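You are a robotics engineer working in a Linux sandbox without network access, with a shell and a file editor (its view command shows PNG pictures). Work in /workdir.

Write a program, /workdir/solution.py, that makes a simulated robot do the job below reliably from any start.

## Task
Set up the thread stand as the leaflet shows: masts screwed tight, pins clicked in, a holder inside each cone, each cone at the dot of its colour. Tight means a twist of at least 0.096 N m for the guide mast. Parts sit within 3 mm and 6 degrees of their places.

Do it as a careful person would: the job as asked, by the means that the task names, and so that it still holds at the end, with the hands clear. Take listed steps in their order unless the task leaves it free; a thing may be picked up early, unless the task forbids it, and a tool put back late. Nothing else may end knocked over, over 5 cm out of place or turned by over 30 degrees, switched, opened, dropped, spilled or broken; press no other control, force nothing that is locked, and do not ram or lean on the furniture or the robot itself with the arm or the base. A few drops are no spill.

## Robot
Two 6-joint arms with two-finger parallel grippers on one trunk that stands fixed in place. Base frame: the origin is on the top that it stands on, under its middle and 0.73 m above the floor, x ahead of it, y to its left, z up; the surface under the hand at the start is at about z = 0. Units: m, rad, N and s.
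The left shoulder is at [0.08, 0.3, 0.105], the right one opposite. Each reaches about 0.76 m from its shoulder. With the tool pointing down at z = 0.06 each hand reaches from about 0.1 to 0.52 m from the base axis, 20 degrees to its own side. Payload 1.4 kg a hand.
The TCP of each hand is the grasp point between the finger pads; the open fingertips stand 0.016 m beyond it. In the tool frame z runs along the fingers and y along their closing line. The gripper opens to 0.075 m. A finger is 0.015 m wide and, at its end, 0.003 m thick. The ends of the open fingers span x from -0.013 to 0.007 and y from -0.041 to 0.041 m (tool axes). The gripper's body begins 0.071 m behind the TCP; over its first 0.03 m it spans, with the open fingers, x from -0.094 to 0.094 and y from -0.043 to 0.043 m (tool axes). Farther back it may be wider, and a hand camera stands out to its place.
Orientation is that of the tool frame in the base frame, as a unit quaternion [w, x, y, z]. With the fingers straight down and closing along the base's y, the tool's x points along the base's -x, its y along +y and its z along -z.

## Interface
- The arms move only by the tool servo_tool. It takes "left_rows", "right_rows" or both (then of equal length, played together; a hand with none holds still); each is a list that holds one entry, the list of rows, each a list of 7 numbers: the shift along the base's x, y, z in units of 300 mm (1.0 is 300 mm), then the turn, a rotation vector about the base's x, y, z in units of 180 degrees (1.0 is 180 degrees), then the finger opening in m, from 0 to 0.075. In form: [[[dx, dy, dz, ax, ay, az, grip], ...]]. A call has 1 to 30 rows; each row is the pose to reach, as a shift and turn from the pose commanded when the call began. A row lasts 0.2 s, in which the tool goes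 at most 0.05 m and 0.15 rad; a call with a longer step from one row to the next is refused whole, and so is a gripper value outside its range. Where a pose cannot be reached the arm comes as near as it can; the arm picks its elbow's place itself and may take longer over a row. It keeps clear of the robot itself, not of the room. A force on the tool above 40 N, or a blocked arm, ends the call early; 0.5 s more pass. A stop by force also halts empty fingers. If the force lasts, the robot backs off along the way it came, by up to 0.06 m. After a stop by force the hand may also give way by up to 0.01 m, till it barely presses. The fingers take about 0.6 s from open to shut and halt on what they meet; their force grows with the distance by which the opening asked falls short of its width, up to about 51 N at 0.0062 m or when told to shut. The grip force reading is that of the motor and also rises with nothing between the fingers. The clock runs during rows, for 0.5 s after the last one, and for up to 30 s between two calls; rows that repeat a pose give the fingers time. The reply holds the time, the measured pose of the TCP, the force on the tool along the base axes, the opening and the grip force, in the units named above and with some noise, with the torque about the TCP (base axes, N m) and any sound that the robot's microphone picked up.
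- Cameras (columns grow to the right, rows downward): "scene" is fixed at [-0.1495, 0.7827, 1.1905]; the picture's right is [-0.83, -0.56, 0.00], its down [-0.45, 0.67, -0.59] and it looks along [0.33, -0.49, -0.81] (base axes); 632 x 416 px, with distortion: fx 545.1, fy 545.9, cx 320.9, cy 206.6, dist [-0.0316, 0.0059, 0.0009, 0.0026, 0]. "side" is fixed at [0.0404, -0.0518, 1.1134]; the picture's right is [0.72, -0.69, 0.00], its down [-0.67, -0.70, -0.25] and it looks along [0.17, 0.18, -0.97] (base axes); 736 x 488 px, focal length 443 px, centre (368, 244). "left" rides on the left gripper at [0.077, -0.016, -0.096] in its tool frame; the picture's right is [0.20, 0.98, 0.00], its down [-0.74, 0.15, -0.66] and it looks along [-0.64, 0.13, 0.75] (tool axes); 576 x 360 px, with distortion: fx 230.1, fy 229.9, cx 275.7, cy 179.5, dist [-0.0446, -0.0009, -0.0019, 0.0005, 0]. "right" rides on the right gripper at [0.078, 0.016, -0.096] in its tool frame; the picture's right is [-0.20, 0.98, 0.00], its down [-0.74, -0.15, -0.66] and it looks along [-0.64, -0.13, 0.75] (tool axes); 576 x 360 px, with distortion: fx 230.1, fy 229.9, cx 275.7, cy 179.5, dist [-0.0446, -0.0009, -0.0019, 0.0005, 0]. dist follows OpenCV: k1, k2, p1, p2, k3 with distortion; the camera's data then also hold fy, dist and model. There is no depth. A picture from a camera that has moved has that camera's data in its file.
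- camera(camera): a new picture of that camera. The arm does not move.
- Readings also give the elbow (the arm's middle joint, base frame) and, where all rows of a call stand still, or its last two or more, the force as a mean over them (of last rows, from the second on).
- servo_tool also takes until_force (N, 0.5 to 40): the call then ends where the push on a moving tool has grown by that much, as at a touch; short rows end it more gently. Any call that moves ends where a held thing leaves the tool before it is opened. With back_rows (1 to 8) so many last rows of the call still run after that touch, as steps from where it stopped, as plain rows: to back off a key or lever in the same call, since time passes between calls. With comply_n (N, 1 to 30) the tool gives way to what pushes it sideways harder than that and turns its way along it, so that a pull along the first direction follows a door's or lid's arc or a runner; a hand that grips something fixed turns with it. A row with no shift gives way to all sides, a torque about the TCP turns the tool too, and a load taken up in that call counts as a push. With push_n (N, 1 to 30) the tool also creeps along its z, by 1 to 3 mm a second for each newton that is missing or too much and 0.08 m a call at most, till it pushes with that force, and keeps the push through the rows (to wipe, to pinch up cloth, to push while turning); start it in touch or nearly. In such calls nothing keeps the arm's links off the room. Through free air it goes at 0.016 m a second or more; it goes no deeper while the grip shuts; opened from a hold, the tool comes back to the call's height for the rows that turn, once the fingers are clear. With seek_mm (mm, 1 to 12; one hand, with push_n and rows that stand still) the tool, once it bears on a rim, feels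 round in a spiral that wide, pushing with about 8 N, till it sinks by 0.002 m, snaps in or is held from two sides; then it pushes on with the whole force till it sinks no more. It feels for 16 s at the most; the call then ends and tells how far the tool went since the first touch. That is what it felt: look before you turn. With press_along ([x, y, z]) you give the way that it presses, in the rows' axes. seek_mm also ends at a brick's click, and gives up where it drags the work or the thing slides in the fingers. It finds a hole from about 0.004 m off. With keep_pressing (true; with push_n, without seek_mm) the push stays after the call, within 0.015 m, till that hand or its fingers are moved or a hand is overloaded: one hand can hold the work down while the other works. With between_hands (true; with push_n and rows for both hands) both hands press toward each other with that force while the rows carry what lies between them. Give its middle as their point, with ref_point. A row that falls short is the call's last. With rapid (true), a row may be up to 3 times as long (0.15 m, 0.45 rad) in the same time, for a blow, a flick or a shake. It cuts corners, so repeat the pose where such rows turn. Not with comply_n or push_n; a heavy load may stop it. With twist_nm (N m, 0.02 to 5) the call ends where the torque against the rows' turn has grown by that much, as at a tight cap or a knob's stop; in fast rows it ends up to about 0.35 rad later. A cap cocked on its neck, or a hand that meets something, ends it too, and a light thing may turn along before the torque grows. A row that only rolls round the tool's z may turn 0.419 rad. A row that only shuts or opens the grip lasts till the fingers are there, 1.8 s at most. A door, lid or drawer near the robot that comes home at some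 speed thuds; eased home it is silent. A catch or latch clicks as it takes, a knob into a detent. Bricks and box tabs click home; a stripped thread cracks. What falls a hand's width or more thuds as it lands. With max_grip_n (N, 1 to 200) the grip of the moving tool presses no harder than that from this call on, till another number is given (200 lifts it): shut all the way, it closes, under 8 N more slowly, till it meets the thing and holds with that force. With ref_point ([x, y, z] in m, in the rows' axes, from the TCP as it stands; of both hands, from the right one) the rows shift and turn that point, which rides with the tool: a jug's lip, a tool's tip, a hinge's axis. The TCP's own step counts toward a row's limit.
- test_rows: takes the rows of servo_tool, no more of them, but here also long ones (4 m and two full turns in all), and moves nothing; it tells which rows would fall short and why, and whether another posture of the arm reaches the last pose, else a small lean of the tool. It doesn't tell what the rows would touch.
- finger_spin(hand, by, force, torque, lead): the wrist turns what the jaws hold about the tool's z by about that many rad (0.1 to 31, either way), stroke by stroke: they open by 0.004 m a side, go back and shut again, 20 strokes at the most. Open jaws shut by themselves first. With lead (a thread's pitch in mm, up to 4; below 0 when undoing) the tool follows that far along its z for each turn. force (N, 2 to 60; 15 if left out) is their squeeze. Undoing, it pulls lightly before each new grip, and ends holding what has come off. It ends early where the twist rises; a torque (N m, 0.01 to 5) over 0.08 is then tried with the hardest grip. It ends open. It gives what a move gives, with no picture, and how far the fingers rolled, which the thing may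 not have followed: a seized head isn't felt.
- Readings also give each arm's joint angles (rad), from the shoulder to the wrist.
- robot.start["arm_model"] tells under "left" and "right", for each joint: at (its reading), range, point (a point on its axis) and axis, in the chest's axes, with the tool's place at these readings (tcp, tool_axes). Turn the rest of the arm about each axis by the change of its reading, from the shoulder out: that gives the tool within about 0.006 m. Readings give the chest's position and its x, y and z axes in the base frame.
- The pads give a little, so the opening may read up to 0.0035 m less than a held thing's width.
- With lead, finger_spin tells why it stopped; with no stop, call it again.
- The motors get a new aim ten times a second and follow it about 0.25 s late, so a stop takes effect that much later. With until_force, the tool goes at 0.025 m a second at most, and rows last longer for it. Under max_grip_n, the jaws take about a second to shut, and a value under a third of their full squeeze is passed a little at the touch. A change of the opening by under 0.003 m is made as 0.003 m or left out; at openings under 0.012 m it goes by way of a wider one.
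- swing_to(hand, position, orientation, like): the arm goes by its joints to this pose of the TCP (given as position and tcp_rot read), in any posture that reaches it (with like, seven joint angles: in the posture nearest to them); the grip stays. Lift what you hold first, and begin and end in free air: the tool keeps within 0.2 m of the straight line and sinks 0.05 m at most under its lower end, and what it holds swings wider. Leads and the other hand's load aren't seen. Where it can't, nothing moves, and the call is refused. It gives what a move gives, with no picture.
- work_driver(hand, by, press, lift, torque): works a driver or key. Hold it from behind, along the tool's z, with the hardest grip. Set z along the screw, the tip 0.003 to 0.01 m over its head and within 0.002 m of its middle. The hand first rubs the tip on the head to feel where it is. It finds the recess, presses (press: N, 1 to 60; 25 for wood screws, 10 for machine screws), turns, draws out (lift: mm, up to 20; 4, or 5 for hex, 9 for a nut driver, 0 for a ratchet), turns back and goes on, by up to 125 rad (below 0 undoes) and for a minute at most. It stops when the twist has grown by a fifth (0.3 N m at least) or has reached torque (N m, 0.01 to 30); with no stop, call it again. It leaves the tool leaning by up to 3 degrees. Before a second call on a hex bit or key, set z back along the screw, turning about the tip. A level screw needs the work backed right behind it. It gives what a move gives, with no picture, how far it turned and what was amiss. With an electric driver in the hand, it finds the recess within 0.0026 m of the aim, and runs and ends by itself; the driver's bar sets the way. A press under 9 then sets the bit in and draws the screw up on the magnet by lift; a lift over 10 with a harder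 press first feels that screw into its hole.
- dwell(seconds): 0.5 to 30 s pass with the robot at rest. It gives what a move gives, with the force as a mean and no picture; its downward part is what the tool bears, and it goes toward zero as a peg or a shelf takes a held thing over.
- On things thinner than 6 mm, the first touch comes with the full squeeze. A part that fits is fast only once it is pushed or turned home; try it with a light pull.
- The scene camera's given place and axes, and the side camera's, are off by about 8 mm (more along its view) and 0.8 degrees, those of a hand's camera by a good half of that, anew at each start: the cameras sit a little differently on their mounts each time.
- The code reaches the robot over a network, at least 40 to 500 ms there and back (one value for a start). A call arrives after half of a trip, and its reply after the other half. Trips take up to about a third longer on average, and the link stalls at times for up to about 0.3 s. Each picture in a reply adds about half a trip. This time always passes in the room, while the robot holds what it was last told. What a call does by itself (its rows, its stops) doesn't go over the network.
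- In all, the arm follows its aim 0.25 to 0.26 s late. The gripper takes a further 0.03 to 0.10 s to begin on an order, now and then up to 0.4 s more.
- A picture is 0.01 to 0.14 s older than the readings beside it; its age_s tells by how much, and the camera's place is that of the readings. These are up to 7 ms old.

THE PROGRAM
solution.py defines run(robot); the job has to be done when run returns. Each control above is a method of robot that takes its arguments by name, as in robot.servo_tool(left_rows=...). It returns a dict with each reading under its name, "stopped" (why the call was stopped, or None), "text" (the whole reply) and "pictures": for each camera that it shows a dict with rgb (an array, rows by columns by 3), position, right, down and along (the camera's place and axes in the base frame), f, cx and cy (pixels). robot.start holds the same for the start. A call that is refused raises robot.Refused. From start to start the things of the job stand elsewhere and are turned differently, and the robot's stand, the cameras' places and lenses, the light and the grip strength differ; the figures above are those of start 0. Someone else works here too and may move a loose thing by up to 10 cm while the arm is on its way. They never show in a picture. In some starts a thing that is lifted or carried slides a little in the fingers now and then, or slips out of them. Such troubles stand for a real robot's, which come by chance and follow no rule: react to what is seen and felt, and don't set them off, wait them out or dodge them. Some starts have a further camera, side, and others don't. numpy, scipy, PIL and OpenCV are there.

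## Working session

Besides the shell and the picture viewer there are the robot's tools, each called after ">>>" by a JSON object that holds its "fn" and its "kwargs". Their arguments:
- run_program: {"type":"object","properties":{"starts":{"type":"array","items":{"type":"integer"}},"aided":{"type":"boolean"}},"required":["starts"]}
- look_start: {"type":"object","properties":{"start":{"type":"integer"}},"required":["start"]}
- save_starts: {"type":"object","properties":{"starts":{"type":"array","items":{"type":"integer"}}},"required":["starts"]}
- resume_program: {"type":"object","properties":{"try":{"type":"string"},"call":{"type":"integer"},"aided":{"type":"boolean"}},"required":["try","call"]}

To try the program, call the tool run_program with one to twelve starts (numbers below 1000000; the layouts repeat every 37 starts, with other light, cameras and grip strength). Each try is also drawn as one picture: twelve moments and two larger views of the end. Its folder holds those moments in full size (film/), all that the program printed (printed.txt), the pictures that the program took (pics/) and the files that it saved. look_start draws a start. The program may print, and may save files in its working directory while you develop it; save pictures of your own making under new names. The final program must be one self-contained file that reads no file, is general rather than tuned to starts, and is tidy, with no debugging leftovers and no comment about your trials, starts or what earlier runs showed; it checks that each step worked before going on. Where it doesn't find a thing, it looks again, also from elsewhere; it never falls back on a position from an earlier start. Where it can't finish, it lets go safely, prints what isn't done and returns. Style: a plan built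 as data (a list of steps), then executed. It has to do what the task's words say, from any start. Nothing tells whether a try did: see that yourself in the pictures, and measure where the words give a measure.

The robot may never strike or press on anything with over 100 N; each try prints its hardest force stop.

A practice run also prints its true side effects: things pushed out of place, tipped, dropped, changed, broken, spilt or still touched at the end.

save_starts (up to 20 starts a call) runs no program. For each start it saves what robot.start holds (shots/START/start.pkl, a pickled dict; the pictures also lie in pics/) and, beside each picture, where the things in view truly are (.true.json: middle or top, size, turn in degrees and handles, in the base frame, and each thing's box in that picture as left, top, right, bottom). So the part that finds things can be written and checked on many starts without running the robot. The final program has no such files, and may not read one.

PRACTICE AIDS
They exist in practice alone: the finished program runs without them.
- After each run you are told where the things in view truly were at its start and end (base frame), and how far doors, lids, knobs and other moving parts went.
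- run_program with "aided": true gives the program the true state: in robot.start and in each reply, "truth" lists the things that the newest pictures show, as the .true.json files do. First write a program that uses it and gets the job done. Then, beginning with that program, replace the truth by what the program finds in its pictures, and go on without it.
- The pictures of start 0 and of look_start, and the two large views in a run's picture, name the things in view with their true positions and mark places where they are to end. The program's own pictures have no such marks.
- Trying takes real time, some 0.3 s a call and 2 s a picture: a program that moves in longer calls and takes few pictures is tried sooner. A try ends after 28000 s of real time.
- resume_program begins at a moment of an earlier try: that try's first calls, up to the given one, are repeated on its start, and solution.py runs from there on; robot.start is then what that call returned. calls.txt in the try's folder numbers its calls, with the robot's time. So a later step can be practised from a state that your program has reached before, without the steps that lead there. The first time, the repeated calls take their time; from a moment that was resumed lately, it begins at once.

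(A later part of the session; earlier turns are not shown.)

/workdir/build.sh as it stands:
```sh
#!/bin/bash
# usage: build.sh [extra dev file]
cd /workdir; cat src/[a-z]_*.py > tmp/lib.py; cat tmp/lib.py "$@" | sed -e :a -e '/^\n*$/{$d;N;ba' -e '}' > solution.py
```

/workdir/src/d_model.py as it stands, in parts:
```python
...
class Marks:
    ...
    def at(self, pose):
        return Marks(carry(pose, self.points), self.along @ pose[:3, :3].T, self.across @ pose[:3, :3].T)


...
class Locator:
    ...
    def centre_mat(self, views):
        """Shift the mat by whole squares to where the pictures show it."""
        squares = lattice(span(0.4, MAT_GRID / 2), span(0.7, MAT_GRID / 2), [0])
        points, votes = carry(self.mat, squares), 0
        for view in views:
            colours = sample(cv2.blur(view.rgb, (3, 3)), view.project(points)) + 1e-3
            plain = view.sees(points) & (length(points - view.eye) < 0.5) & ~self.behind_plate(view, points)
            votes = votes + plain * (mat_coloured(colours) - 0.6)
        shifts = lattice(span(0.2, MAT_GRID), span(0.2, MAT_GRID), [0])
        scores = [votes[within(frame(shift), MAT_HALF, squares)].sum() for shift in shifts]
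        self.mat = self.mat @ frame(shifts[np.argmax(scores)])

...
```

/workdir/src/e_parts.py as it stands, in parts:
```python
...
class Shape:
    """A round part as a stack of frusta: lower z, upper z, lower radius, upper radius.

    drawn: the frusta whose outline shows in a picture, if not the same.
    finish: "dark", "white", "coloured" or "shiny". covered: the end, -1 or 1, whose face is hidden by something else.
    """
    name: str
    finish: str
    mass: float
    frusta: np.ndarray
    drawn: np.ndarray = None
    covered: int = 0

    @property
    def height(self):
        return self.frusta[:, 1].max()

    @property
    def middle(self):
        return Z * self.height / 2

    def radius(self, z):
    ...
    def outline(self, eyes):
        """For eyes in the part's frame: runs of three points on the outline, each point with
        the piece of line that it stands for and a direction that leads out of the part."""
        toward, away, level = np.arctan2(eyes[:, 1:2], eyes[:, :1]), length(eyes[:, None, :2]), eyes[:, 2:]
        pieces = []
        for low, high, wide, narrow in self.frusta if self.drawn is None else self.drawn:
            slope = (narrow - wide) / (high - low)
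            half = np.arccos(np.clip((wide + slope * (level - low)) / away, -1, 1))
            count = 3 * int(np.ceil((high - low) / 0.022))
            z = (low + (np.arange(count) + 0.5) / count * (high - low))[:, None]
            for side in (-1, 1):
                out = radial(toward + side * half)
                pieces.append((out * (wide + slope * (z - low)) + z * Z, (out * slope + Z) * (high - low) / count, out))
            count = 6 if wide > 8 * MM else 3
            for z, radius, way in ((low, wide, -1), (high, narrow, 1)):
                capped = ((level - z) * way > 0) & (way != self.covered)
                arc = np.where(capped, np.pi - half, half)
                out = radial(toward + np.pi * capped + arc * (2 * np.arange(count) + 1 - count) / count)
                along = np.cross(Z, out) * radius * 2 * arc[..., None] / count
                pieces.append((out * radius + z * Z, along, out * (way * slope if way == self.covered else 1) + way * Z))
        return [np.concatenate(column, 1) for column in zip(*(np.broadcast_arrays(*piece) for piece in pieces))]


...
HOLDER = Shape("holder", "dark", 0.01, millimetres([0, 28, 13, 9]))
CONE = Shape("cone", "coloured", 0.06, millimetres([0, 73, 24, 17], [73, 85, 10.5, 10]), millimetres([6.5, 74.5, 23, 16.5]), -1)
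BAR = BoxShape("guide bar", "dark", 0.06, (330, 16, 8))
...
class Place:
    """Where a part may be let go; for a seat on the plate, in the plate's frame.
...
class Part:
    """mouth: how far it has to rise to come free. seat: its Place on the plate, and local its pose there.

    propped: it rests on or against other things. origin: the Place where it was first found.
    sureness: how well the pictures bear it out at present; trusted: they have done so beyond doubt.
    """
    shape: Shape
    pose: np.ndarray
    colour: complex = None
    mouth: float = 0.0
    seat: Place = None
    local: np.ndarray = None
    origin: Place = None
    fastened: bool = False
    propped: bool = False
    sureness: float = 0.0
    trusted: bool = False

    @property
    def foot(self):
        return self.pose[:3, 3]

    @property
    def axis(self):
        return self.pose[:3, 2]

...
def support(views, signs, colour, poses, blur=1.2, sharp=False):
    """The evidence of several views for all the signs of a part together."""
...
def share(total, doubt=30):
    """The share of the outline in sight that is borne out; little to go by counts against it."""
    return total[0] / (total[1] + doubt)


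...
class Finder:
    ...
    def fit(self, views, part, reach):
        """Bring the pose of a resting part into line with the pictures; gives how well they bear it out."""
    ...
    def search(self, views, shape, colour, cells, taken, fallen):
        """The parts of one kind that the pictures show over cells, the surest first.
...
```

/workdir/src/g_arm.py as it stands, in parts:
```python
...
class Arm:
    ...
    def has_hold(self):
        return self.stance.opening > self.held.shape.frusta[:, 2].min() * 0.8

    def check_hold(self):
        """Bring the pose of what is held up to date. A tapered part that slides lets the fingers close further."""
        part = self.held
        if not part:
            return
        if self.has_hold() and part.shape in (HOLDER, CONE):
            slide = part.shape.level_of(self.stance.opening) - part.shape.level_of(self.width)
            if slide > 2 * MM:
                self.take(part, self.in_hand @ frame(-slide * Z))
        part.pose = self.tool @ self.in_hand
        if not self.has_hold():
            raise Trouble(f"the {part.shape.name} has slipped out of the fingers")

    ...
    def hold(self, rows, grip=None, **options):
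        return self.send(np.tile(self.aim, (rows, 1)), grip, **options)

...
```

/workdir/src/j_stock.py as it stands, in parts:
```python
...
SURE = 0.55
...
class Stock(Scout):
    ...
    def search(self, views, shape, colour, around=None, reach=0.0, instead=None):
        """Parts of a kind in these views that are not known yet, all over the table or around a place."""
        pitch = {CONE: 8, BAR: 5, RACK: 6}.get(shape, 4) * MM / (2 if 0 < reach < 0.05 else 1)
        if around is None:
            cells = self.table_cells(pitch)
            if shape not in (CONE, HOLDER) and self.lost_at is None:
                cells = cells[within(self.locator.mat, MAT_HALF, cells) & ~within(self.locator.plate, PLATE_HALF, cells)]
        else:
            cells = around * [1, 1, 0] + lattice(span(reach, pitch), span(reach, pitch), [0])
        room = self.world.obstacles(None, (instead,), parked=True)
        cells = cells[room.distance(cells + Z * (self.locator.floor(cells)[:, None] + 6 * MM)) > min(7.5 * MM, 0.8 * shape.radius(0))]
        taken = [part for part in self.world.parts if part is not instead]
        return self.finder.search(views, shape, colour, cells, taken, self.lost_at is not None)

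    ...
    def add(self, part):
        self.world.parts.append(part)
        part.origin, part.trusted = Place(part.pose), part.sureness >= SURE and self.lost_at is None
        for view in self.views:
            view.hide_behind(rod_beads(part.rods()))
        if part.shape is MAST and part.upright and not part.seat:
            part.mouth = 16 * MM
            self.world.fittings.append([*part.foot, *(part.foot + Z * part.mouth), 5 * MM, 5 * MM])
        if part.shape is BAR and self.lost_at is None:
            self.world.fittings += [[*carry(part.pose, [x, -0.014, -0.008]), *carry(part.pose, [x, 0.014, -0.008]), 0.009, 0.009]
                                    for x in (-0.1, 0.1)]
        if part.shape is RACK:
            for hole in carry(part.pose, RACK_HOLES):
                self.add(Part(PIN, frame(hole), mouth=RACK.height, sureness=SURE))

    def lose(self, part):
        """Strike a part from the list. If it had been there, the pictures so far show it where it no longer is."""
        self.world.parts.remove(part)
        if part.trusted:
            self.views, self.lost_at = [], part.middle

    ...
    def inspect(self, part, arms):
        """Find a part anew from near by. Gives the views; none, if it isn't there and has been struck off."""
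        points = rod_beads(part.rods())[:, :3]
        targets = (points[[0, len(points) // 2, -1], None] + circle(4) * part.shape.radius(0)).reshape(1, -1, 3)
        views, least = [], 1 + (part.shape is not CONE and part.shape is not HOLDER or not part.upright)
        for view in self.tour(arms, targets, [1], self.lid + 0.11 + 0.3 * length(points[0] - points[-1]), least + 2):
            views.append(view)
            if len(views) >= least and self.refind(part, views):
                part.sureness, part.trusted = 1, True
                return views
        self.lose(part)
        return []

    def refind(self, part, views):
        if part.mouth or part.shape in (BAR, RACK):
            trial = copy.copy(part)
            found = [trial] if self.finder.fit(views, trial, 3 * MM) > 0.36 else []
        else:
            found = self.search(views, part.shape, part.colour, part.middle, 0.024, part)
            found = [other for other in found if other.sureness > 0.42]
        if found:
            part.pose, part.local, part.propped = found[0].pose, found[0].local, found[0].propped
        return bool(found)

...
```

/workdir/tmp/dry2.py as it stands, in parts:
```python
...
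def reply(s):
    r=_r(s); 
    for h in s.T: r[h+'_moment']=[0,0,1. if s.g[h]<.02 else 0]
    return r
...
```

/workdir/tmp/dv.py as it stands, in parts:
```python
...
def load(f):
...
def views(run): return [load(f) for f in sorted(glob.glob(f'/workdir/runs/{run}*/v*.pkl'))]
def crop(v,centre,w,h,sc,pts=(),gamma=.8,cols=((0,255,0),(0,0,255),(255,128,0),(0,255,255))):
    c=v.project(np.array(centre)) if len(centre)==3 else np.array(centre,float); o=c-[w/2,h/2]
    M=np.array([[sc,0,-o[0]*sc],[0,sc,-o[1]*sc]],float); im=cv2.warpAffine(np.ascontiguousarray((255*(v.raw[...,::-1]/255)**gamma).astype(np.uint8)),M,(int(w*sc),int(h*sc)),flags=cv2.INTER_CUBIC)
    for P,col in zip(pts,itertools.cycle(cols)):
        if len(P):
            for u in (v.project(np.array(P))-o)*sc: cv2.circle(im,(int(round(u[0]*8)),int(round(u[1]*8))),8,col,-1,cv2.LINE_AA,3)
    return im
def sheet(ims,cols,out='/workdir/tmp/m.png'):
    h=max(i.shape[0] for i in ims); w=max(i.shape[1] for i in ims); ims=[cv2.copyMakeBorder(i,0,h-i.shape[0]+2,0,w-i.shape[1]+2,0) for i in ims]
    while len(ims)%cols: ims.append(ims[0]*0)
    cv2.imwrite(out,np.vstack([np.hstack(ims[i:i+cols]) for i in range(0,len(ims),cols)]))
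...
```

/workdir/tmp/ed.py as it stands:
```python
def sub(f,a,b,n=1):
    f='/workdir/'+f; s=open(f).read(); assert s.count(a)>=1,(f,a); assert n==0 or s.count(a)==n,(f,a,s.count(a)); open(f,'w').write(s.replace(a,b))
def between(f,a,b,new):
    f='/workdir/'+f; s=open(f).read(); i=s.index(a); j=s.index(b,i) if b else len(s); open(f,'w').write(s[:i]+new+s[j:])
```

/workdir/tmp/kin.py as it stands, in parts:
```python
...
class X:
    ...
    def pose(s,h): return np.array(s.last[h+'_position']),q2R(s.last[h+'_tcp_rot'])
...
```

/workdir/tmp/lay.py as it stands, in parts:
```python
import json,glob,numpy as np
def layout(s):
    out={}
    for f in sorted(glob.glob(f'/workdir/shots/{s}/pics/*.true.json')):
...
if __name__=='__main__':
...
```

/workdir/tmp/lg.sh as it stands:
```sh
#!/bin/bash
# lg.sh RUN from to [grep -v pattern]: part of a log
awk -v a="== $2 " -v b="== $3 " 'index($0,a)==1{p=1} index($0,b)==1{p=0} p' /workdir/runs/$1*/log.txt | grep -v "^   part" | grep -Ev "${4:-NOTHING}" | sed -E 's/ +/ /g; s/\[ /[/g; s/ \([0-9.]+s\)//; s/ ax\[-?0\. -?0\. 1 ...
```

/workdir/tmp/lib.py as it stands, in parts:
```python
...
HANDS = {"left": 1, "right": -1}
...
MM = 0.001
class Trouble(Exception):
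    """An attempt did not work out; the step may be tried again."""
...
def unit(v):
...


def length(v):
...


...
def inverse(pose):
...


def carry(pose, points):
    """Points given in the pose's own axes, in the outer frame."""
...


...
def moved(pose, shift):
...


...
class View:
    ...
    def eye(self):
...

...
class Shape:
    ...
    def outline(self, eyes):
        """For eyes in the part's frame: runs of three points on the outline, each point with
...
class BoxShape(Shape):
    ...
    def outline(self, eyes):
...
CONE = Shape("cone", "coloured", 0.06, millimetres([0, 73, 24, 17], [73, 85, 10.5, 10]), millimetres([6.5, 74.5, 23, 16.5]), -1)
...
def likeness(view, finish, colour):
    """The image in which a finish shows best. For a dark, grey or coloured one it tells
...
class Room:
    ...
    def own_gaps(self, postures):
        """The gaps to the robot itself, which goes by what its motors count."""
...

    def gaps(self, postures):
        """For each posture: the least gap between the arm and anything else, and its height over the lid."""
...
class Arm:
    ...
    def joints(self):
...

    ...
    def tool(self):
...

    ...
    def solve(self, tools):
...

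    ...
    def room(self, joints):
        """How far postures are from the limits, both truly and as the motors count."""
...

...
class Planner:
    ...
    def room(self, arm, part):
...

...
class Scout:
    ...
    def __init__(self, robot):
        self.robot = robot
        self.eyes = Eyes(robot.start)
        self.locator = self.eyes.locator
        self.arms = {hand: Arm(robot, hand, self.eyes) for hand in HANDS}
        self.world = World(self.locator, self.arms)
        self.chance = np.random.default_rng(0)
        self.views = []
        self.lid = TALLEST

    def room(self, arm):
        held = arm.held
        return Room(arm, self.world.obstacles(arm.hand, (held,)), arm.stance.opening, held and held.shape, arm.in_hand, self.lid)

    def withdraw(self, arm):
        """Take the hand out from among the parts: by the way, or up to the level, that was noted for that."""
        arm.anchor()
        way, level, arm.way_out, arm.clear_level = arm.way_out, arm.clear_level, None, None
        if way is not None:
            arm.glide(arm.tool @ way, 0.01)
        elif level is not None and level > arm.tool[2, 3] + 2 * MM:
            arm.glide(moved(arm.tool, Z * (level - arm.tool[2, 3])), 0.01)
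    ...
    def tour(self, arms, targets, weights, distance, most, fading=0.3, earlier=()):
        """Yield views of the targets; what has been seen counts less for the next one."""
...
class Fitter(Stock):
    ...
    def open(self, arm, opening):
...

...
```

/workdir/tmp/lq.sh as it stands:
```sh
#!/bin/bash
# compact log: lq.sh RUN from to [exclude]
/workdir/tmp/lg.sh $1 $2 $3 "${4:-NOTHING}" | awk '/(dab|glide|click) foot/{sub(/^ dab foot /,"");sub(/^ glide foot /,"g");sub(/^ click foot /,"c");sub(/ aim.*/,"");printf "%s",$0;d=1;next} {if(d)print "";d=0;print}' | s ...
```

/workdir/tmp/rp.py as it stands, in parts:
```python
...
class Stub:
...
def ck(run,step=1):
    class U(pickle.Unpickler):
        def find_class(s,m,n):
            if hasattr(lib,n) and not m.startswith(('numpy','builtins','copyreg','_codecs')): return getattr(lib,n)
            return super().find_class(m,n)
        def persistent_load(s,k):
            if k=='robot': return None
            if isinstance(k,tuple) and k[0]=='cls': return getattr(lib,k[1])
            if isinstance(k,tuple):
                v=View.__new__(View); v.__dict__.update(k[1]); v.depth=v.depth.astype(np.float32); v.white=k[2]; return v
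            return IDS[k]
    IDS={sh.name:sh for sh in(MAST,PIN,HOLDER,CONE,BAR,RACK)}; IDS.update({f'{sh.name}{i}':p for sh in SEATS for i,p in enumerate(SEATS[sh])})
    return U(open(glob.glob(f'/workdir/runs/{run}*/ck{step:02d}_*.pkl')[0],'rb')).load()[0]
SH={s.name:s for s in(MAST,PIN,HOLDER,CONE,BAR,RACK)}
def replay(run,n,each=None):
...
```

View /workdir/tmp/m.png

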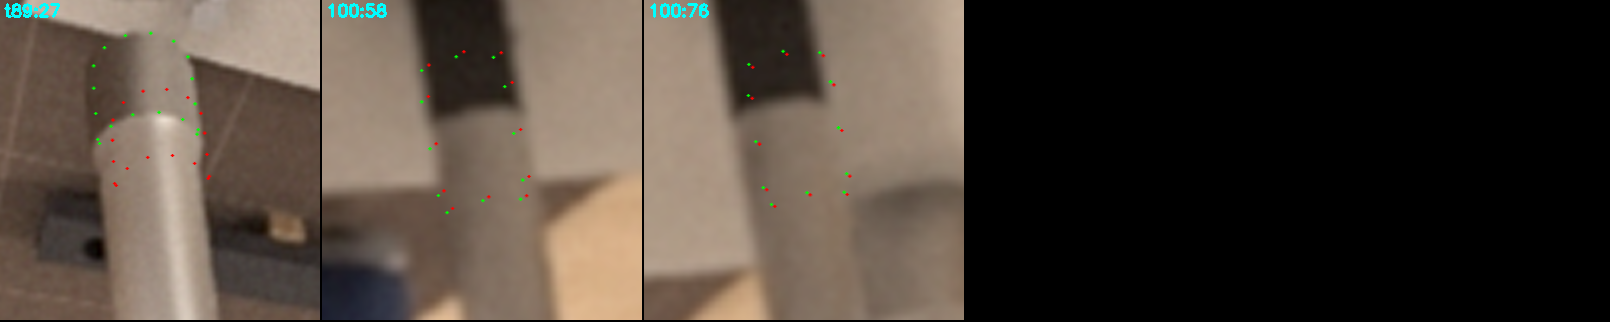

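```bash
cd /workdir/tmp && cat > a_.py <<'E'
from dv import *
ims=[]
for i in (103,104,116):
    v=load(f'/workdir/runs/035_start74/v{i:03d}.pkl')
    for n,T,c in v.parts:
        if n=='cone' and length(T[:3,3]-[.487,.418,.024])<.02:
            p,pc,_=CONE.outline(carry(inverse(T),v.eye)[None]); pts=carry(T,p[0]); print(c)
            ims.append(crop(v,carry(T,Z*.02),170,170,2.2,[pts]))
            L=likeness(v,'coloured',c); raw=v.raw; v.raw=np.repeat(np.clip(L*200+50,0,255)[...,None],3,2); ims.append(crop(v,carry(T,Z*.02),170,170,2.2,[pts],gamma=1))
sheet(ims[::2]+ims[1::2],3)
E
python a_.py; cd ..; grep -n "v58 \|v76 " runs/035_start100/log.txt | cut -c1-60; tmp/lq.sh 035_start100 6 7 "^ *v[0-9]+ |refind|inspect|watch|settle|place_for|\] regard|put (left|right)" | cut -c1-420 | head -20
```

```text
(1.0459649115800862-0.004953991773844146j)
(1.0459649115800862-0.004953991773844146j)
(1.0459649115800862-0.004953991773844146j)
262:  v58 r t809 eye [320 119  73] doubt 5>5.0 plate 10/76 m
365:  v76 r t1043 eye [301  81  77] doubt 3>3.4 plate 10/135
== 6 click a pin in (4 of 5) call 679 t1631 real 2095 cpu 94 mem 325
 first_leg -> left lean 66 at [-12.8 0. 55.7] skew 0.00 to [255.5 44. 19. ] goal
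 first_leg -> left lean 66 at [-12.8 0. 55.7] skew 0.00 to [255.5 43.8 19. ] goal
 [686 t1656] pick left pin[150. -128.6 4. ] ax[-100. -0. 0.] s1.00
 ! l 1662.5 None ['left hand out of reach, approached as far as the arm can: row 24 (row 24: the arm would meet the other arm; short by 0.005 m and 0.
!!! click a pin in (4 of 5): the left arm did not get through
 first_leg -> left lean 66 at [-12.8 0. 55.7] skew 0.00 to [255.5 43.8 19. ] goal
 first_leg -> left lean 66 at [-12.8 0. 55.7] skew 0.00 to [255.5 43.8 19. ] goal
 [694 t1673] pick left pin[150.8 -128.5 4. ] ax[-100. 2. 0.] s1.00
 ! l 1682.2 None ['left hand out of reach, approached as far as the arm can: row 6 (row 6: the arm would meet the other arm; short by 0.011 m and 0.08
!!! click a pin in (4 of 5): the left arm did not get through
 first_leg -> right lean 16 at [0. 0. 50.] skew 0.00 to [255.5 43.8 19. ] goal
 [697 t1682] pick right pin[425.5 -245.1 9. ] s0.55
!!! click a pin in (4 of 5): something is no longer where it was
 first_leg -> right lean 16 at [0. 0. 50.] skew 0.00 to [255.2 43.7 19. ] goal
 [705 t1702] pick right pin[422.3 -241. 9. ] s0.55
!!! click a pin in (4 of 5): something is no longer where it was
 first_leg -> right lean 16 at [0. 0. 50.] skew 0.00 to [255.1 43.7 19. ] goal
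 [712 t1712] pick right pin[423.8 -290.1 9. ] s0.55
 close -> w 6.7 of 8.0
```

View /workdir/tmp/m.png

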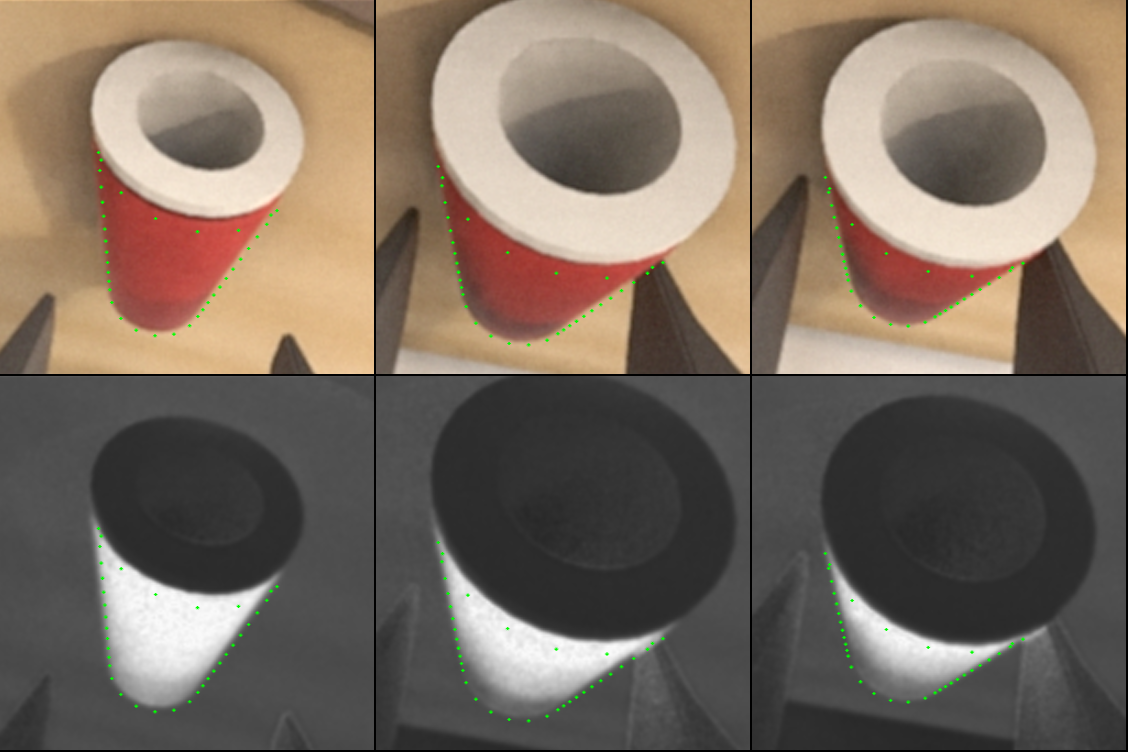

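```bash
cd /workdir && cat > tmp/p_.py <<'E'
from ed import *
f='src/e_parts.py'
sub(f,'''covered: the end, -1 or 1, whose face is hidden by something else.''','''
    covered: the end, -1 or 1, whose face is hidden by something else, the rim of which lies rim farther out.''')
sub(f,'''"shiny". \n''','''"shiny".\n''')
sub(f,"    covered: int = 0\n","    covered: int = 0\n    rim: float = 0.0\n")
sub(f,'''                capped = ((level - z) * way > 0) & (way != self.covered)
''','''                beyond = (level - z) * way > 0
                capped, z = beyond & (way != self.covered), (z + way * self.rim * beyond * (way == self.covered))[..., None]
''')
sub(f,"16.5]), -1)","16.5]), -1, 4.5 * MM)")
E
cd tmp && python p_.py && cd .. && ./build.sh >/dev/null && cd tmp && cat > a_.py <<'E'
from rp import *
import types
j=ck('035_start74',14); lo=j.locator
for I in ((101,102,103,104),(107,108,109,110),(113,114,115,116)):
    V=[load(f'/workdir/runs/035_start74/v{i:03d}.pkl') for i in I]; v=V[-1]
    for n,T,c in v.parts:
        if n=='cone' and length(T[:3,3]-[.487,.418,.024])<.02:
            p=Part(CONE,T,c); s=j.finder.fit(V,p,1.5*MM); print(round(s,2),p.foot*1000,[np.round(share(support([v],(CONE,),c,p.pose[None],2),0)[0],2) for v in V])
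E
python a_.py; cd ..; sed -n 236,275p runs/035_start100/log.txt | grep -v "^   part" | sed -E 's/ +/ /g' | cut -c1-170
```

```text
0.59 [488.1 418.2  24. ] [np.float64(0.84), np.float64(0.82), np.float64(0.7), np.float64(0.58)]
0.58 [487.8 418.4  24. ] [np.float64(0.83), np.float64(0.88), np.float64(0.68), np.float64(0.53)]
0.6 [488.2 418.1  24. ] [np.float64(0.86), np.float64(0.82), np.float64(0.73), np.float64(0.55)]
!!! click a pin in (1 of 5): something is no longer where it was
 [308 t766] inspect holder[ 343.2 -160.1 9. ] ax[ 0. 0. 100.] s0.00
 v53 r t773 eye [ 266 -168 213] doubt 7>6.9 plate 0/0 mat 72/150 
 refind -> True holder[ 342.8 -155.9 9. ] ax[ 0. 0. 100.] s0.00 (0.1s)
 inspect -> 1 holder[ 342.8 -155.9 9. ] ax[ 0. 0. 100.] s1.00 (0.3s)
 first_leg -> right lean 54 at [ 0. 0. 50.] skew 0.00 to [261.5 245.6 19. ] goal (0.2s)
 [310 t773] pick right pin[ 433.5 -111.2 9. ] ax[ 0. 0. 100.] s0.55
 v54 r t780 eye [335 18 82] doubt 6>6.4 plate 0/0 mat 12/105 
!!! click a pin in (1 of 5): something is no longer where it was
 [312 t780] inspect holder[ 342.8 -155.9 9. ] ax[ 0. 0. 100.] s0.00
 v55 r t786 eye [ 290 -164 228] doubt 7>4.2 plate 39/41 mat 86/174 
 refind -> True holder[ 341.7 -159. 9. ] ax[ 0. 0. 100.] s0.00 (0.1s)
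 inspect -> 1 holder[ 341.7 -159. 9. ] ax[ 0. 0. 100.] s1.00 (0.3s)
 first_leg -> right lean 54 at [ 0. 0. 50.] skew 0.00 to [262.6 247.5 19. ] goal (0.2s)
 [314 t786] pick right pin[ 428.9 -155.2 9. ] ax[ 0. 0. 100.] s0.55
 v56 r t791 eye [ 267 -135 75] doubt 4>4.0 plate 0/0 mat 36/83 
 watch -> pin[ 432.1 -155.8 9. ] ax[ 0. 0. 100.] s0.55 (0.1s)
 v57 r t793 eye [ 303 -137 58] doubt 4>4.2 plate 0/0 mat 7/42 
 watch -> pin[ 436.1 -155.6 9. ] ax[ 0. 0. 100.] s0.55 (0.1s)
 settle -> 2.2 (0.0s)
 close -> w 6.5 of 8.0 (0.0s)
 pick -> foot[40.2 0. 31.4] ax[-82. -0. -57.3] w6.5 (0.3s)
 [323 t799] put right
 place_for -> wanted (0.0s)
 touch_off -> foot[37.3 -0. 29.4] ax[-82. -0. -57.3] w6.5 (0.0s)
 [328 t809] regard foot[37.3 -0. 29.4] ax[-82. -0. -57.3] w6.5
 v58 r t809 eye [320 119 73] doubt 5>5.0 plate 10/76 mat 7/103 
 truth: held believed [ -27.3 -129.8 34.8] pin[ -18. -122. 34.]t2
 regard -> foot[37.2 -0.7 29.4] ax[-82. 1.1 -57.2] w6.5 (0.2s)
 dab foot [ -12.2 -137.6 0.8] aim [ -11.9 -136. 4. ] F [6.7, 9.2, 3.2]
 dab foot [ -11.4 -135.1 1.1] aim [ -11.6 -134.4 7.2] F [5.7, 9.4, 3.0]
 dab foot [ -12.7 -135.7 6.9] aim [ -11.9 -134.9 8. ] F [4.3, 6.0, 2.1]
 dab foot [ -13.2 -138. 0.8] aim [ -11.5 -135.1 -1. ] F [7.5, 7.7, 4.0]
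 dab foot [ -11.9 -137.8 0.7] aim [ -11. -134.4 -0.2] F [7.0, 8.6, 4.8]
 dab foot [ -12.2 -136.3 0.9] aim [ -11.1 -133.5 -0.2] F [6.1, 8.5, 4.1]
 dab foot [ -12.1 -136. 0.9] aim [ -11. -132.8 -0.1] F [6.3, 7.8, 4.4]
 dab foot [ -11.4 -134. 1. ] aim [ -11.2 -132. -0.1] F [5.0, 6.3, 1.1]
 dab foot [ -10.5 -135.4 1.7] aim [ -9.9 -134. 0.1] F [4.9, 5.4, 2.2]
 dab foot [ -13.2 -134.3 0.8] aim [ -12.3 -132.7 0.7] F [4.8, 6.5, 1.5]
 dab foot [ -9.6 -135.7 1.3] aim [ -9.9 -135. -0.1] F [4.6, 6.7, 2.7]
```

```bash
cd /workdir && cat > tmp/p_.py <<'E'
from ed import *
f='src/e_parts.py'
sub(f,'''    propped: it rests on or against other things. origin''','''    fallen: it may have come to rest in any way. propped: it rests on or against other things.
    origin''')
sub(f,"    propped: bool = False\n","    fallen: bool = False\n    propped: bool = False\n")
f='src/j_stock.py'
sub(f,'''        return self.finder.search(views, shape, colour, cells, taken, self.lost_at is not None)''','''        return self.finder.search(views, shape, colour, cells, taken, instead.fallen if instead else self.lost_at is not None)''')
sub(f,'''        part.origin, part.trusted = Place(part.pose), part.sureness >= SURE and self.lost_at is None
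''','''        part.origin, part.fallen = Place(part.pose), self.lost_at is not None
        part.trusted = part.sureness >= SURE and not part.fallen
''')
between(f,"        views, least = [], 1 +","    def refind",'''        views = []
        for view in self.tour(arms, targets, [1], self.lid + 0.11 + 0.3 * length(points[0] - points[-1]), 4):
            views.append(view)
            plain = len(views) > 1 or part.shape in (CONE, HOLDER) and not part.fallen
            if plain and self.refind(part, views) and (len(views) > 1 or part.axis[2] > 0.99):
                part.sureness, part.trusted = 1, True
                return views
        if not views and part.trusted:
            part.sureness = SURE
            raise Trouble(f"no camera gets a view of the {part.shape.name}")
        self.lose(part)
        return []

''')
f='src/g_arm.py'
sub(f,'''        if self.has_hold() and part.shape in (HOLDER, CONE):''','''        if "left the tool" in self.reply["text"]:
            self.hold(4)
        if self.has_hold() and part.shape in (HOLDER, CONE):''')
f='tmp/rp.py'
sub(f,"    return U(open(glob.glob(f'/workdir/runs/{run}*/ck{step:02d}_*.pkl')[0],'rb')).load()[0]\n",'''    j=U(open(glob.glob(f'/workdir/runs/{run}*/ck{step:02d}_*.pkl')[0],'rb')).load()[0]; lo=j.locator
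    for h in HANDS:
        if (h,'root') not in lo.at:
            n=len(lo.state); lo.at[h,'root']=slice(n,n+6); lo.state=np.r_[lo.state,np.zeros(6)]; c=np.zeros((n+6,n+6)); c[:n,:n]=lo.cover; c[n:,n:]=np.eye(6)*1e-8; lo.cover=c
    for a in j.arms.values(): a.__dict__.setdefault('mishaps',[])
    return j
''')
E
cd tmp && python p_.py; cd ..; grep -n "no free way" runs/035_start89/log.txt | head -5; grep -n "^== " runs/035_start89/log.txt | tail -9 | cut -c1-60; ls runs/035_start89/ck* | tail -9 | tr '\n' ' '; cat tmp/dev.py
```

```text
811:!!! take the hands clear: the left arm finds no free way
812:!!! take the hands clear: the left arm finds no free way
813:!!! take the hands clear: the left arm finds no free way
814:!!! take the hands clear: the left arm finds no free way
815:!!! take the hands clear: the left arm finds no free way
651:== 13 put a cone at its dot (1 of 5) call 593 t1308 real
685:== 14 put a cone at its dot (2 of 5) call 622 t1368 real
719:== 15 put a cone at its dot (3 of 5) call 648 t1417 real
755:== 16 put a cone at its dot (4 of 5) call 677 t1470 real
791:== 17 put a cone at its dot (5 of 5) call 708 t1538 real
802:== 18 put the guide bar on the masts (1 of 1) call 708 t
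809:== 19 look the stand over call 708 t1538 real 2549 cpu 1
810:== 20 take the hands clear call 708 t1538 real 2551 cpu 
817:== end call 708 t1538 real 2558
runs/035_start89/ck12_566.pkl runs/035_start89/ck13_593.pkl runs/035_start89/ck14_622.pkl runs/035_start89/ck15_648.pkl runs/035_start89/ck16_677.pkl runs/035_start89/ck17_708.pkl runs/035_start89/ck18_708.pkl runs/035_start89/ck19_708.pkl runs/035_start89/ck20_708.pkl import pickle,time,sys,resource
np.set_printoptions(precision=1,suppress=True,linewidth=200)
rad=np.radians
import builtins
def log(*a):
    with open('log.txt','a') as f: builtins.print(*a,file=f)
NV=[0]
_look=Scout.look
def look(s,arm):
    t=time.process_time(); d=s.locator.doubt(arm.hand,arm.stance); n=len(s.views); v=_look(s,arm); lo=s.locator
    pickle.dump(dict(raw=v.raw.astype(np.uint8),depth=v.depth.astype(np.float16),focal=v.focal,centre=v.centre,dist=v.dist,pose=v.pose,tool=v.pose@inverse(lo.mount(arm.hand)),hand=arm.hand,plate=lo.plate,mat=lo.mat,white=s.eyes.whites.get(arm.hand),opening=arm.stance.opening,t=arm.reply['t'],ok=v in s.views,dots=s.eyes.dot_colours,stance=dict(arm.stance.__dict__),parts=[(p.shape.name,p.pose,p.colour) for p in s.world.parts],held=arm.held and (arm.held.shape.name,arm.in_hand,arm.held.colour)),open(f'v{NV[0]:03d}.pkl','wb'))
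    log(f'  v{NV[0]} {arm.hand[0]} t{arm.reply["t"]:.0f} eye',np.round(v.eye*1000).astype(int),f'doubt {d*1000:.0f}>{lo.doubt(arm.hand,arm.stance)*1000:.1f} plate {v.plate_met}/{v.plate_seen} mat {v.mat_met}/{v.mat_seen}','' if v in s.views else 'UNPOSED'); NV[0]+=1
    try: truths(s,arm)
    except Exception as e: log('   truth?',repr(e))
    return v
Scout.look=look
TP=[None]
def truths(s,arm):
    T=getattr(RB[0],'truth',None) or []; T=T['things'] if isinstance(T,dict) else T
    for t in T:
        if t['name']=='thread stand base': TP[0]=level_pose(*t['centre'][:2],rad(t['yaw']+90),PLATE_TOP)
    if TP[0] is None or not arm.held: return
    m=carry(inverse(s.locator.plate),carry(arm.tool@arm.in_hand,arm.held.shape.middle))
    near=[(t['name'].split()[-1],mm(carry(inverse(TP[0]),np.array(t['centre']))),t['tilt']) for t in T if t['name']!='thread stand base']
    log('      truth: held believed',mm(m),*[f'{n}{np.round(c)}t{tl}' for n,c,tl in near if length(c[:2]-mm(m)[:2])<25])
def words(r): return [l for l in r['text'].split('\n') if l and not l.startswith(('t:','left_','right_','chest')) and 'joints allow' not in l and 'stops so far' not in l]
_read=Arm.read
def read(s,r):
    w=words(r) if r is not s.robot.start else 0
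    if w or r['stopped']: log('    !',s.hand[0],r['t'],r['stopped'],w)
    return _read(s,r)
Arm.read=read

# ---- tracing and checkpoints
import os,traceback
def mm(v): return np.round(np.asarray(v)*1000,1)
def pstr(p): return f'{p.shape.name}{mm(p.foot)} ax{np.round(p.axis*100)}'+('' if p.colour is None else f' hue{np.degrees(np.angle(p.colour)):.0f}')+f' s{p.sureness:.2f}'
class Counted:
    def __init__(s,robot): s.r=robot; s.n=0; s.start=robot.start; s.Refused=robot.Refused; s.t=0
    def __getattr__(s,name):
        f=getattr(s.r,name)
        def g(**k):
            s.n+=1; r=f(**k); s.t=r.get('t',s.t); s.truth=r.get('truth'); return r
        return g
IDS={sh.name:sh for sh in(MAST,PIN,HOLDER,CONE,BAR,RACK)}; IDS.update({f'{sh.name}{i}':p for sh in SEATS for i,p in enumerate(SEATS[sh])}); RIDS={id(v):k for k,v in IDS.items()}
def save(job,name,extra):
    class P(pickle.Pickler):
        def persistent_id(s,o):
            if isinstance(o,Counted): return 'robot'
            if isinstance(o,View): return ('view',{k:(v.astype(np.float16) if k=='depth' else v) for k,v in o.__dict__.items() if k in('raw','depth','focal','centre','dist','pose')},o.white)
            if isinstance(o,type) and o.__name__ in CLS: return ('cls',o.__name__)
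            return RIDS.get(id(o))
    with open(name,'wb') as f: P(f).dump((job,extra))
CLS=[k for k,v in list(globals().items()) if isinstance(v,type) and v.__module__==View.__module__]
def restore(name,robot):
    class U(pickle.Unpickler):
        def persistent_load(s,k):
            if k=='robot': return robot
            if isinstance(k,tuple) and k[0]=='cls': return globals()[k[1]]
            if isinstance(k,tuple):
                v=View.__new__(View); v.__dict__.update(k[1]); v.depth=v.depth.astype(np.float32); v.white=k[2]; return v
            return IDS[k]
    return U(open(name,'rb')).load()
RB=[None]
def wrap(cls,name,before=None,after=None):
    f=getattr(cls,name)
    def g(s,*a,**k):
        if before: log(f'  [{RB[0].n} t{RB[0].t:.0f}] {name}',before(s,*a,**k))
        t=time.process_time(); r=f(s,*a,**k)
        if after: log(f'    {name} ->',after(s,r,*a,**k),f'({time.process_time()-t:.1f}s)')
        return r
    setattr(cls,name,g)
def lean(g): return round(float(np.degrees(np.arctan2(-g[2,0],-g[2,2]))))
def tw(a,b):
    d=twist(a,b); return f'{mm(d[:3])} {np.round(np.degrees(d[3:]),1)}'
def hstr(arm): 
    h=arm.in_hand; ax=h[:3,0 if arm.held.shape is BAR else 2]
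    return f'foot{mm(h[:3,3])} ax{np.round(ax*100,1)} w{arm.stance.opening*1000:.1f}'
exec(open('/workdir/tmp/trace.py').read())
CFG=eval(open('/workdir/tmp/cfg.txt').read())
def run(robot):
    robot=RB[0]=Counted(robot); first=0; t0=time.time()
    if CFG.get('resume'):
        job,(first,robot.n,NV[0])=restore('/workdir/runs/'+CFG['resume'],robot)
        for a in job.arms.values():
            if 'lag' in a.__dict__: a.lags=np.tile(a.__dict__.pop('lag'),(2,1))*.85; a.lags_seen=np.zeros((2,6))
            for k,v in dict(clear_level=None).items(): a.__dict__.setdefault(k,v)
        job.finder.world=job.world
    else: job=Job(robot)
    undone=[]
    said=set()
    def pr(*a):
        log('!!!',*a); k=str(a).split(': ')[-1]
        if k not in said and len(said)<8 or a[0]=='undone': said.add(k); builtins.print(f't{robot.t:.0f}',*a)
    globals()['print']=pr
    if CFG.get('exp'):
        exec(open('/workdir/tmp/'+CFG['exp']).read(),globals()); return experiment(job)
    for i,step in list(enumerate(PLAN))[first:CFG.get('last',99)]:
        log(f'== {i} {step.words} call {robot.n} t{robot.t:.0f} real {time.time()-t0:.0f} cpu {time.process_time():.0f} mem {resource.getrusage(0).ru_maxrss//1024}')
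        if i and CFG.get('save',1): save(job,f'ck{i:02d}_{robot.n}.pkl',(i,robot.n,NV[0]))
        try: ok=job.carry_out(step)
        except Exception: pr(traceback.format_exc()[-900:]); return
        if not ok:
            undone.append(step.words)
            if CFG.get('halt',1): break
        if i==0:
            for p in job.world.parts: log('   part',pstr(p))
    log(f'== end call {robot.n} t{robot.t:.0f} real {time.time()-t0:.0f}')
    for p in job.world.parts: log('   part',pstr(p))
    pr('undone',undone,'calls',robot.n,'real',round(time.time()-t0))
```

```bash
cd /workdir && ./build.sh >/dev/null && cd tmp && cat > a_.py <<'E'
from rp import *
j=ck('035_start89',20); a=j.arms['left']; room=j.room(a)
print(a.joints*57.3,a.tool[:3,3]*1000,a.tool[:3,2]*100,'room',a.room(a.joints),'gaps',room.gaps(np.array([a.joints,a.rest]))*1000,room.own_gaps(a.joints[None])*1000)
for d in (Z,-a.tool[:3,2],unit(Z-a.tool[:3,2])):
    P=a.solve(moved(a.tool,np.outer([.01,.02,.04,.07,.1],d))); print(d*100,a.room(P)*57,room.gaps(np.nan_to_num(P)).T*1000,abs(P-a.joints).max(1)*1000)
for p in j.world.parts: print(p.shape.name,p.foot*1000,end='; ')
E
python a_.py; sed -n 755,800p ../runs/035_start89/log.txt | grep -v "glide\|dab\| v[0-9]" | sed -E 's/ +/ /g' | cut -c1-150 | tail -22
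```

```text
[-75.5 -58.9 170.7  -4.3  43.3  15. ] [224.6 114.  102.7] [ 85.1 -48.3 -20.4] room 0.06180923380717518 gaps [[  7.4 -93.2]
 [ 34.4  70.7]] [16.7]
[  0.   0. 100.] [ 5.7  8.  12.5 19.4 26.4] [[  6.9   6.6   6.6   7.5   9. ]
 [-83.2 -73.2 -53.2 -23.2   6.8]] [ 48.6  92.6 171.1 277.8 401.6]
[-85.1  48.3  20.4] [  4.1   4.8   7.2  12.4 -17.7] [[  4.5   2.3  -1.3 -15.5 -13.7]
 [-91.2 -89.2 -85.1 -79.  -72.8]] [  92.4  186.1  387.7  900.3 2097.4]
[-54.9  31.2  77.6] [ 5.3  7.1 11.2 18.3 15.4] [[  5.2   3.7   2.1   2.3   6.6]
 [-85.5 -77.7 -62.2 -38.9 -15.6]] [ 88.7 171.3 325.6 564.  915.6]
guide bar [406.   25.5  17.2]; rack of pins [ 445.  -288.9    9. ]; pin [ 278.1 -114.4   15. ]; pin [276.1 -46.4  15. ]; pin [274.1  21.6  15. ]; pin [272.1  89.5  15. ]; pin [270.1 157.5  15. ]; cone [ 278.1 -114.4   27. ]; cone [276.1 -46.4  27. ]; cone [274.1  21.6  27. ]; cone [272.1  89.5  27. ]; holder [270.1 157.5  27. ]; holder [276.1 -46.4  27. ]; holder [274.1  21.6  27. ]; holder [ 278.1 -114.4   27. ]; holder [272.1  89.5  27. ]; mast [323.6 173.1  27. ]; mast [ 74.9 -44.1   9.6];  watch -> cone[198.1 471. 24. ] ax[ -8. 99. -10.] hue140 s1.00 (0.2s)
 watch -> cone[197.9 471.4 24. ] ax[ -8. 99. -10.] hue140 s1.00 (0.2s)
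 settle -> 1.0 (0.0s)
 close -> w 36.4 of 36.2 (0.0s)
 pick -> foot[56.6 0. 23.1] ax[-97.8 -0. -20.7] w36.4 (0.4s)
 [689 t1501] put left
 place_for -> wanted (0.0s)
 [691 t1512] regard foot[56.6 0. 23.1] ax[-97.8 -0. -20.7] w36.4
 truth: held believed [-10.2 65.6 116. ] holder[-12. 67. 14.]t0 cone[ -7. 65. 117.]t1 pin[-12. 68. 22.]t0
 regard -> foot[55.5 1.3 24.3] ax[-97.4 -1.9 -22.5] w36.4 (0.2s)
 put -> off [ 1.9 -1.4 0.7] 0.7] [-0.2 -0.3 0. ] (1.1s)
 [704 t1534] release off [ 1.9 -1.4 0.7]
== 17 put a cone at its dot (5 of 5) call 708 t1538 real 2479 cpu 96 mem 288
 first_leg -> left lean 34 at [ 0. 0. 60.] skew 0.00 to [270.1 157.5 27. ] goal (0.2s)
 [708 t1538] inspect cone[440.7 342.3 9. ] ax[ 0. 0. 100.] hue52 s0.68
 [708 t1538] lose cone[440.7 342.3 9. ] ax[ 0. 0. 100.] hue52 s0.68
 inspect -> 0 cone[440.7 342.3 9. ] ax[ 0. 0. 100.] hue52 s0.68 (2.8s)
!!! put a cone at its dot (5 of 5): the cone is no longer where it was
!!! put a cone at its dot (5 of 5): no cone for this seat is found
!!! put a cone at its dot (5 of 5): no cone for this seat is found
!!! put a cone at its dot (5 of 5): no cone for this seat is found
!!! put a cone at its dot (5 of 5): no cone for this seat is found
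```

```bash
cd /workdir && grep -h "would meet\|leant\|leaned" runs/03*/log.txt | sed -E 's/.*\(row [0-9]+: //; s/;.*//' | cut -c1-80 | sort | uniq -c; grep -c "would meet" runs/035*/log.txt | tr '\n' ' '; tmp/lq.sh 035_start74 12 13 "^ *v[0-9]+ |refind|watch|settle|\] regard|put (left|right)" | cut -c1-330 | head -32; sed -n 1,87p src/b_kin.py | head -50
```

```text
      1     ! r 1155.0 None ['the right forearm leant on something, up to 15 N']
      1     ! r 1157.5 None ['the right forearm leant on something, up to 6 N']
      1     ! r 1165.4 None ['the right forearm leant on something, up to 8 N']
      1     ! r 1167.7 None ['the right forearm leant on something, up to 8 N']
      1     ! r 602.2 None ['the right forearm leant on something, up to 5 N']
      1     ! r 608.3 None ['the right forearm leant on something, up to 4 N']
      1     ! r 611.5 None ['the right forearm leant on something, up to 5 N']
      1     ! r 618.0 None ['the right forearm leant on something, up to 4 N']
      1     ! r 630.4 None ['the right forearm leant on something, up to 5 N']
      1     ! r 646.8 None ['the right forearm leant on something, up to 7 N']
      1     ! r 654.5 None ['the right forearm leant on something, up to 7 N']
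     10 the arm would meet the other arm
      6 the arm would meet the robot's body
runs/035_start100/log.txt:7 runs/035_start104/log.txt:0 runs/035_start74/log.txt:1 runs/035_start76/log.txt:4 runs/035_start82/log.txt:0 runs/035_start83/log.txt:1 runs/035_start86/log.txt:0 runs/035_start89/log.txt:0 == 12 put a holder on its pin (5 of 5) call 519 t1105 real 1817 cpu 54 mem 293
!!! put a holder on its pin (5 of 5): no grasp reaches the holder
!!! put a holder on its pin (5 of 5): no grasp reaches the holder
!!! put a holder on its pin (5 of 5): no grasp reaches the holder
 first_leg -> right lean 42 at [-4.3 -1.1 18.1] skew 0.61 FETCH
 [519 t1105] inspect holder[147.1 -382.2 6.7] ax[66. 57. 49.] s0.56
 inspect -> 2 holder[158.2 -373.6 5.1] ax[-39. -2. 92.] s1.00
 first_leg -> right lean -45 at [5.6 -1.5 15.7] skew 0.08 FETCH
 [523 t1120] pick right holder[158.2 -373.6 5.1] ax[-39. -2. 92.] s1.00
 close -> w 23.2 of 21.5
 pick -> foot[-10. 0. 19.4] ax[71.4 0. -70. ] w23.2
 place_for -> OTHER [46.8 117.1 4.8] ax[-37. 0. 93.]
 truth: held believed [-211.6 75.5 6.6] holder[-210. 76. 8.]t20
 regard -> foot[-10.6 0.5 19.7] ax[71.8 -0. -69.6] w23.0
g[-203.8 75.7 -8.3]g[-203.7 75.4 -12.5]g[-203.9 74.9 -21.3]g[-203.7 74.6 -23.1]
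 put -> off [1.5 -0.1 -0.9] -0.9] [0.2 -0.2 -0.2]
 [538 t1149] release off [1.5 -0.1 -0.9]
 first_leg -> right lean -10 at [0. 0. 20.] skew 0.00 to [248.7 -85.4 27. ] goal
 [541 t1152] inspect holder[43.1 117.1 0. ] s1.00
 ! r 1155.0 None ['the right forearm leant on something, up to 15 N']
 inspect -> 1 holder[43.5 117.6 0. ] s1.00
 first_leg -> right lean -10 at [-0. 0. 20.] skew 0.00 to [248.5 -85.3 27. ] goal
 [543 t1155] pick right holder[43.5 117.6 0. ] s1.00
 ! r 1156.7 None ['right hand out of reach, approached as far as the arm can: row 1 (row 1: the arm would meet the other arm; short by 0.013 m and 0.0
!!! put a holder on its pin (5 of 5): the right arm did not get through
 ! r 1157.5 None ['the right forearm leant on something, up to 6 N']
 first_leg -> right lean -10 at [-0. 0. 20.] skew 0.00 to [248.5 -85.3 27. ] goal
 [545 t1158] inspect holder[43.5 117.6 0. ] s1.00
 inspect -> 1 holder[42.9 116.8 0. ] s1.00
 first_leg -> right lean -10 at [0. 0. 20.] skew 0.00 to [248.6 -85.5 27. ] goal
 [547 t1161] pick right holder[42.9 116.8 0. ] s1.00
 ! r 1165.4 None ['the right forearm leant on something, up to 8 N']
# ---------------------------------------------------------------- kinematics
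# Joints, the same for both arms: yaw, shoulder, elbow, wrist pitch, wrist tilt, roll.

UPPER_ARM, FOREARM, WRIST = 0.264, np.array([0.245, 0, 0.06]), 0.074
SHOULDER_OUT = 0.02
FLANGE = turn(1, np.pi) @ frame([0.044, 0, 0.1662])
LOWEST = np.array([-2.5, -1.53, 0.035, -1.536, -1.53, -2.059])
HIGHEST = np.array([2.5, 2.05, 3.05, 1.536, 1.53, 2.059])
JOINT_AXES = (2, 1, 1, 1, 0, 2)


def arm_root(hand):
    return np.array([0.06, 0.3 * HANDS[hand], 0.105])


def links(hand, q):
    """The frames behind the six joints and the tool's frame, for a stack of postures."""
    q = np.asarray(q, float) - [0, 0, np.pi / 2, np.pi / 2, 0, 0]
    steps = (arm_root(hand), X * SHOULDER_OUT, Z * UPPER_ARM, FOREARM, -Z * WRIST, 0 * Z)
    pose, frames = np.eye(4), []
    for joint, (step, axis) in enumerate(zip(steps, JOINT_AXES)):
        link = turn(axis, q[..., joint])
        link[..., :3, 3] = step
        pose = pose @ link
        frames.append(pose)
    return np.stack(frames + [pose @ FLANGE], -3)


def forward(hand, q):
    return links(hand, q)[..., 6, :, :]


def posture(hand, tool):
    """The elbow-up joint angles for tool poses; NaN where they are too far away."""
    flange = tool @ inverse(FLANGE)
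    wrist = flange[..., :3, 3] - arm_root(hand)
    yaw = np.arctan2(wrist[..., 1], wrist[..., 0])
    m = turn(2, -yaw) @ flange
    tilt = -np.arcsin(np.clip(m[..., 1, 2], -1, 1))
    pitch = np.arctan2(m[..., 0, 2], m[..., 2, 2])
    roll = np.arctan2(m[..., 1, 0], m[..., 1, 1])
    out = length(wrist[..., :2]) - SHOULDER_OUT + WRIST * np.sin(pitch)
    up = wrist[..., 2] + WRIST * np.cos(pitch)
    fore = length(FOREARM)
    with np.errstate(invalid="ignore"):
        bend = np.arccos((out ** 2 + up ** 2 - UPPER_ARM ** 2 - fore ** 2) / (2 * UPPER_ARM * fore))
    shoulder = np.arctan2(out, up) - np.arctan2(fore * np.sin(bend), UPPER_ARM + fore * np.cos(bend))
    elbow = bend + np.arctan2(FOREARM[2], FOREARM[0])
    return np.stack([yaw, shoulder, elbow, pitch + np.pi - shoulder - elbow, tilt, roll], -1)
```

```bash
cd /workdir && grep -B4 "leant\|would meet" runs/035_start{76,83,100}/log.txt | grep -v "refind\|inspect ->" | sed -E 's/ +/ /g; s/^runs.035_start//; s/.log.txt//; s/None .*approached as far as the arm can: //' | cut -c1-190 | grep -A0 -B1 "leant\|would meet" | grep -v "^--" | head -44; grep -l leant runs/*/log.txt; sed -n '541,546p' runs/035_start74/calls.txt | cut -c1-300
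```

```text
76- watch -> holder[ 182.7 -334.7 5.4] ax[-37. 7. 93.] s1.00 (0.1s)
76: ! r 1074.5 row 3 (row 3: the arm would meet the robot's body; short by 0.004 m and 0.017 rad)"]
76- watch -> holder[ 185.4 -334.8 6.5] ax[-50. 5. 87.] s1.00 (0.2s)
76: ! r 1075.7 row 1 (row 1: the arm would meet the robot's body; short by 0.005 m and 0.07 rad)"]
76: ! r 1076.5 row 1 (row 1: the arm would meet the robot's body; short by 0.011 m and 0.122 rad)"]
76: ! r 1077.3 row 1 (row 1: the arm would meet the robot's body; short by 0.011 m and 0.122 rad)"]
83- watch -> holder[ 115.4 -187.1 13. ] ax[-99. 0. -14.] s1.00 (0.1s)
83: ! r 916.0 row 2 (row 2: the arm would meet the robot's body; short by 0.005 m and 0.017 rad)"]
100- [550 t1369] pick left pin[ 149.4 -127.1 4. ] ax[-100. -1. 0.] s1.00
100: ! l 1374.7 row 16 (row 16: the arm would meet the other arm; short by 0.012 m and 0.122 rad)']
100- [553 t1376] inspect holder[ 188.9 -143.9 10. ] ax[ -6. -4. 100.] s0.00
100: ! l 1376.4 row 1 (row 1: the arm would meet the other arm; short by 0.018 m and 0.052 rad)']
100: ! l 1378.1 row 1 (row 1: the arm would meet the other arm; short by 0.008 m and 0.035 rad)']
100: ! l 1380.2 row 3 (row 3: the arm would meet the other arm; short by 0.036 m and 0.14 rad)']
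100- [640 t1557] pick left pin[ 151.4 -127.7 4. ] ax[-100. -1. 0.] s1.00
100: ! l 1560.5 row 11 (row 11: the arm would meet the other arm; short by 0.003 m and 0.052 rad)']
100- [686 t1656] pick left pin[ 150. -128.6 4. ] ax[-100. -0. 0.] s1.00
100: ! l 1662.5 row 24 (row 24: the arm would meet the other arm; short by 0.005 m and 0.122 rad)']
100- [694 t1673] pick left pin[ 150.8 -128.5 4. ] ax[-100. 2. 0.] s1.00
100: ! l 1682.2 row 6 (row 6: the arm would meet the other arm; short by 0.011 m and 0.087 rad)']
runs/035_start74/log.txt
541 1152.2 s servo_tool
542 1155.0 s servo_tool
543 1155.1 s camera
544 1156.7 s servo_tool
545 1157.5 s swing_to
546 1161.1 s servo_tool
```

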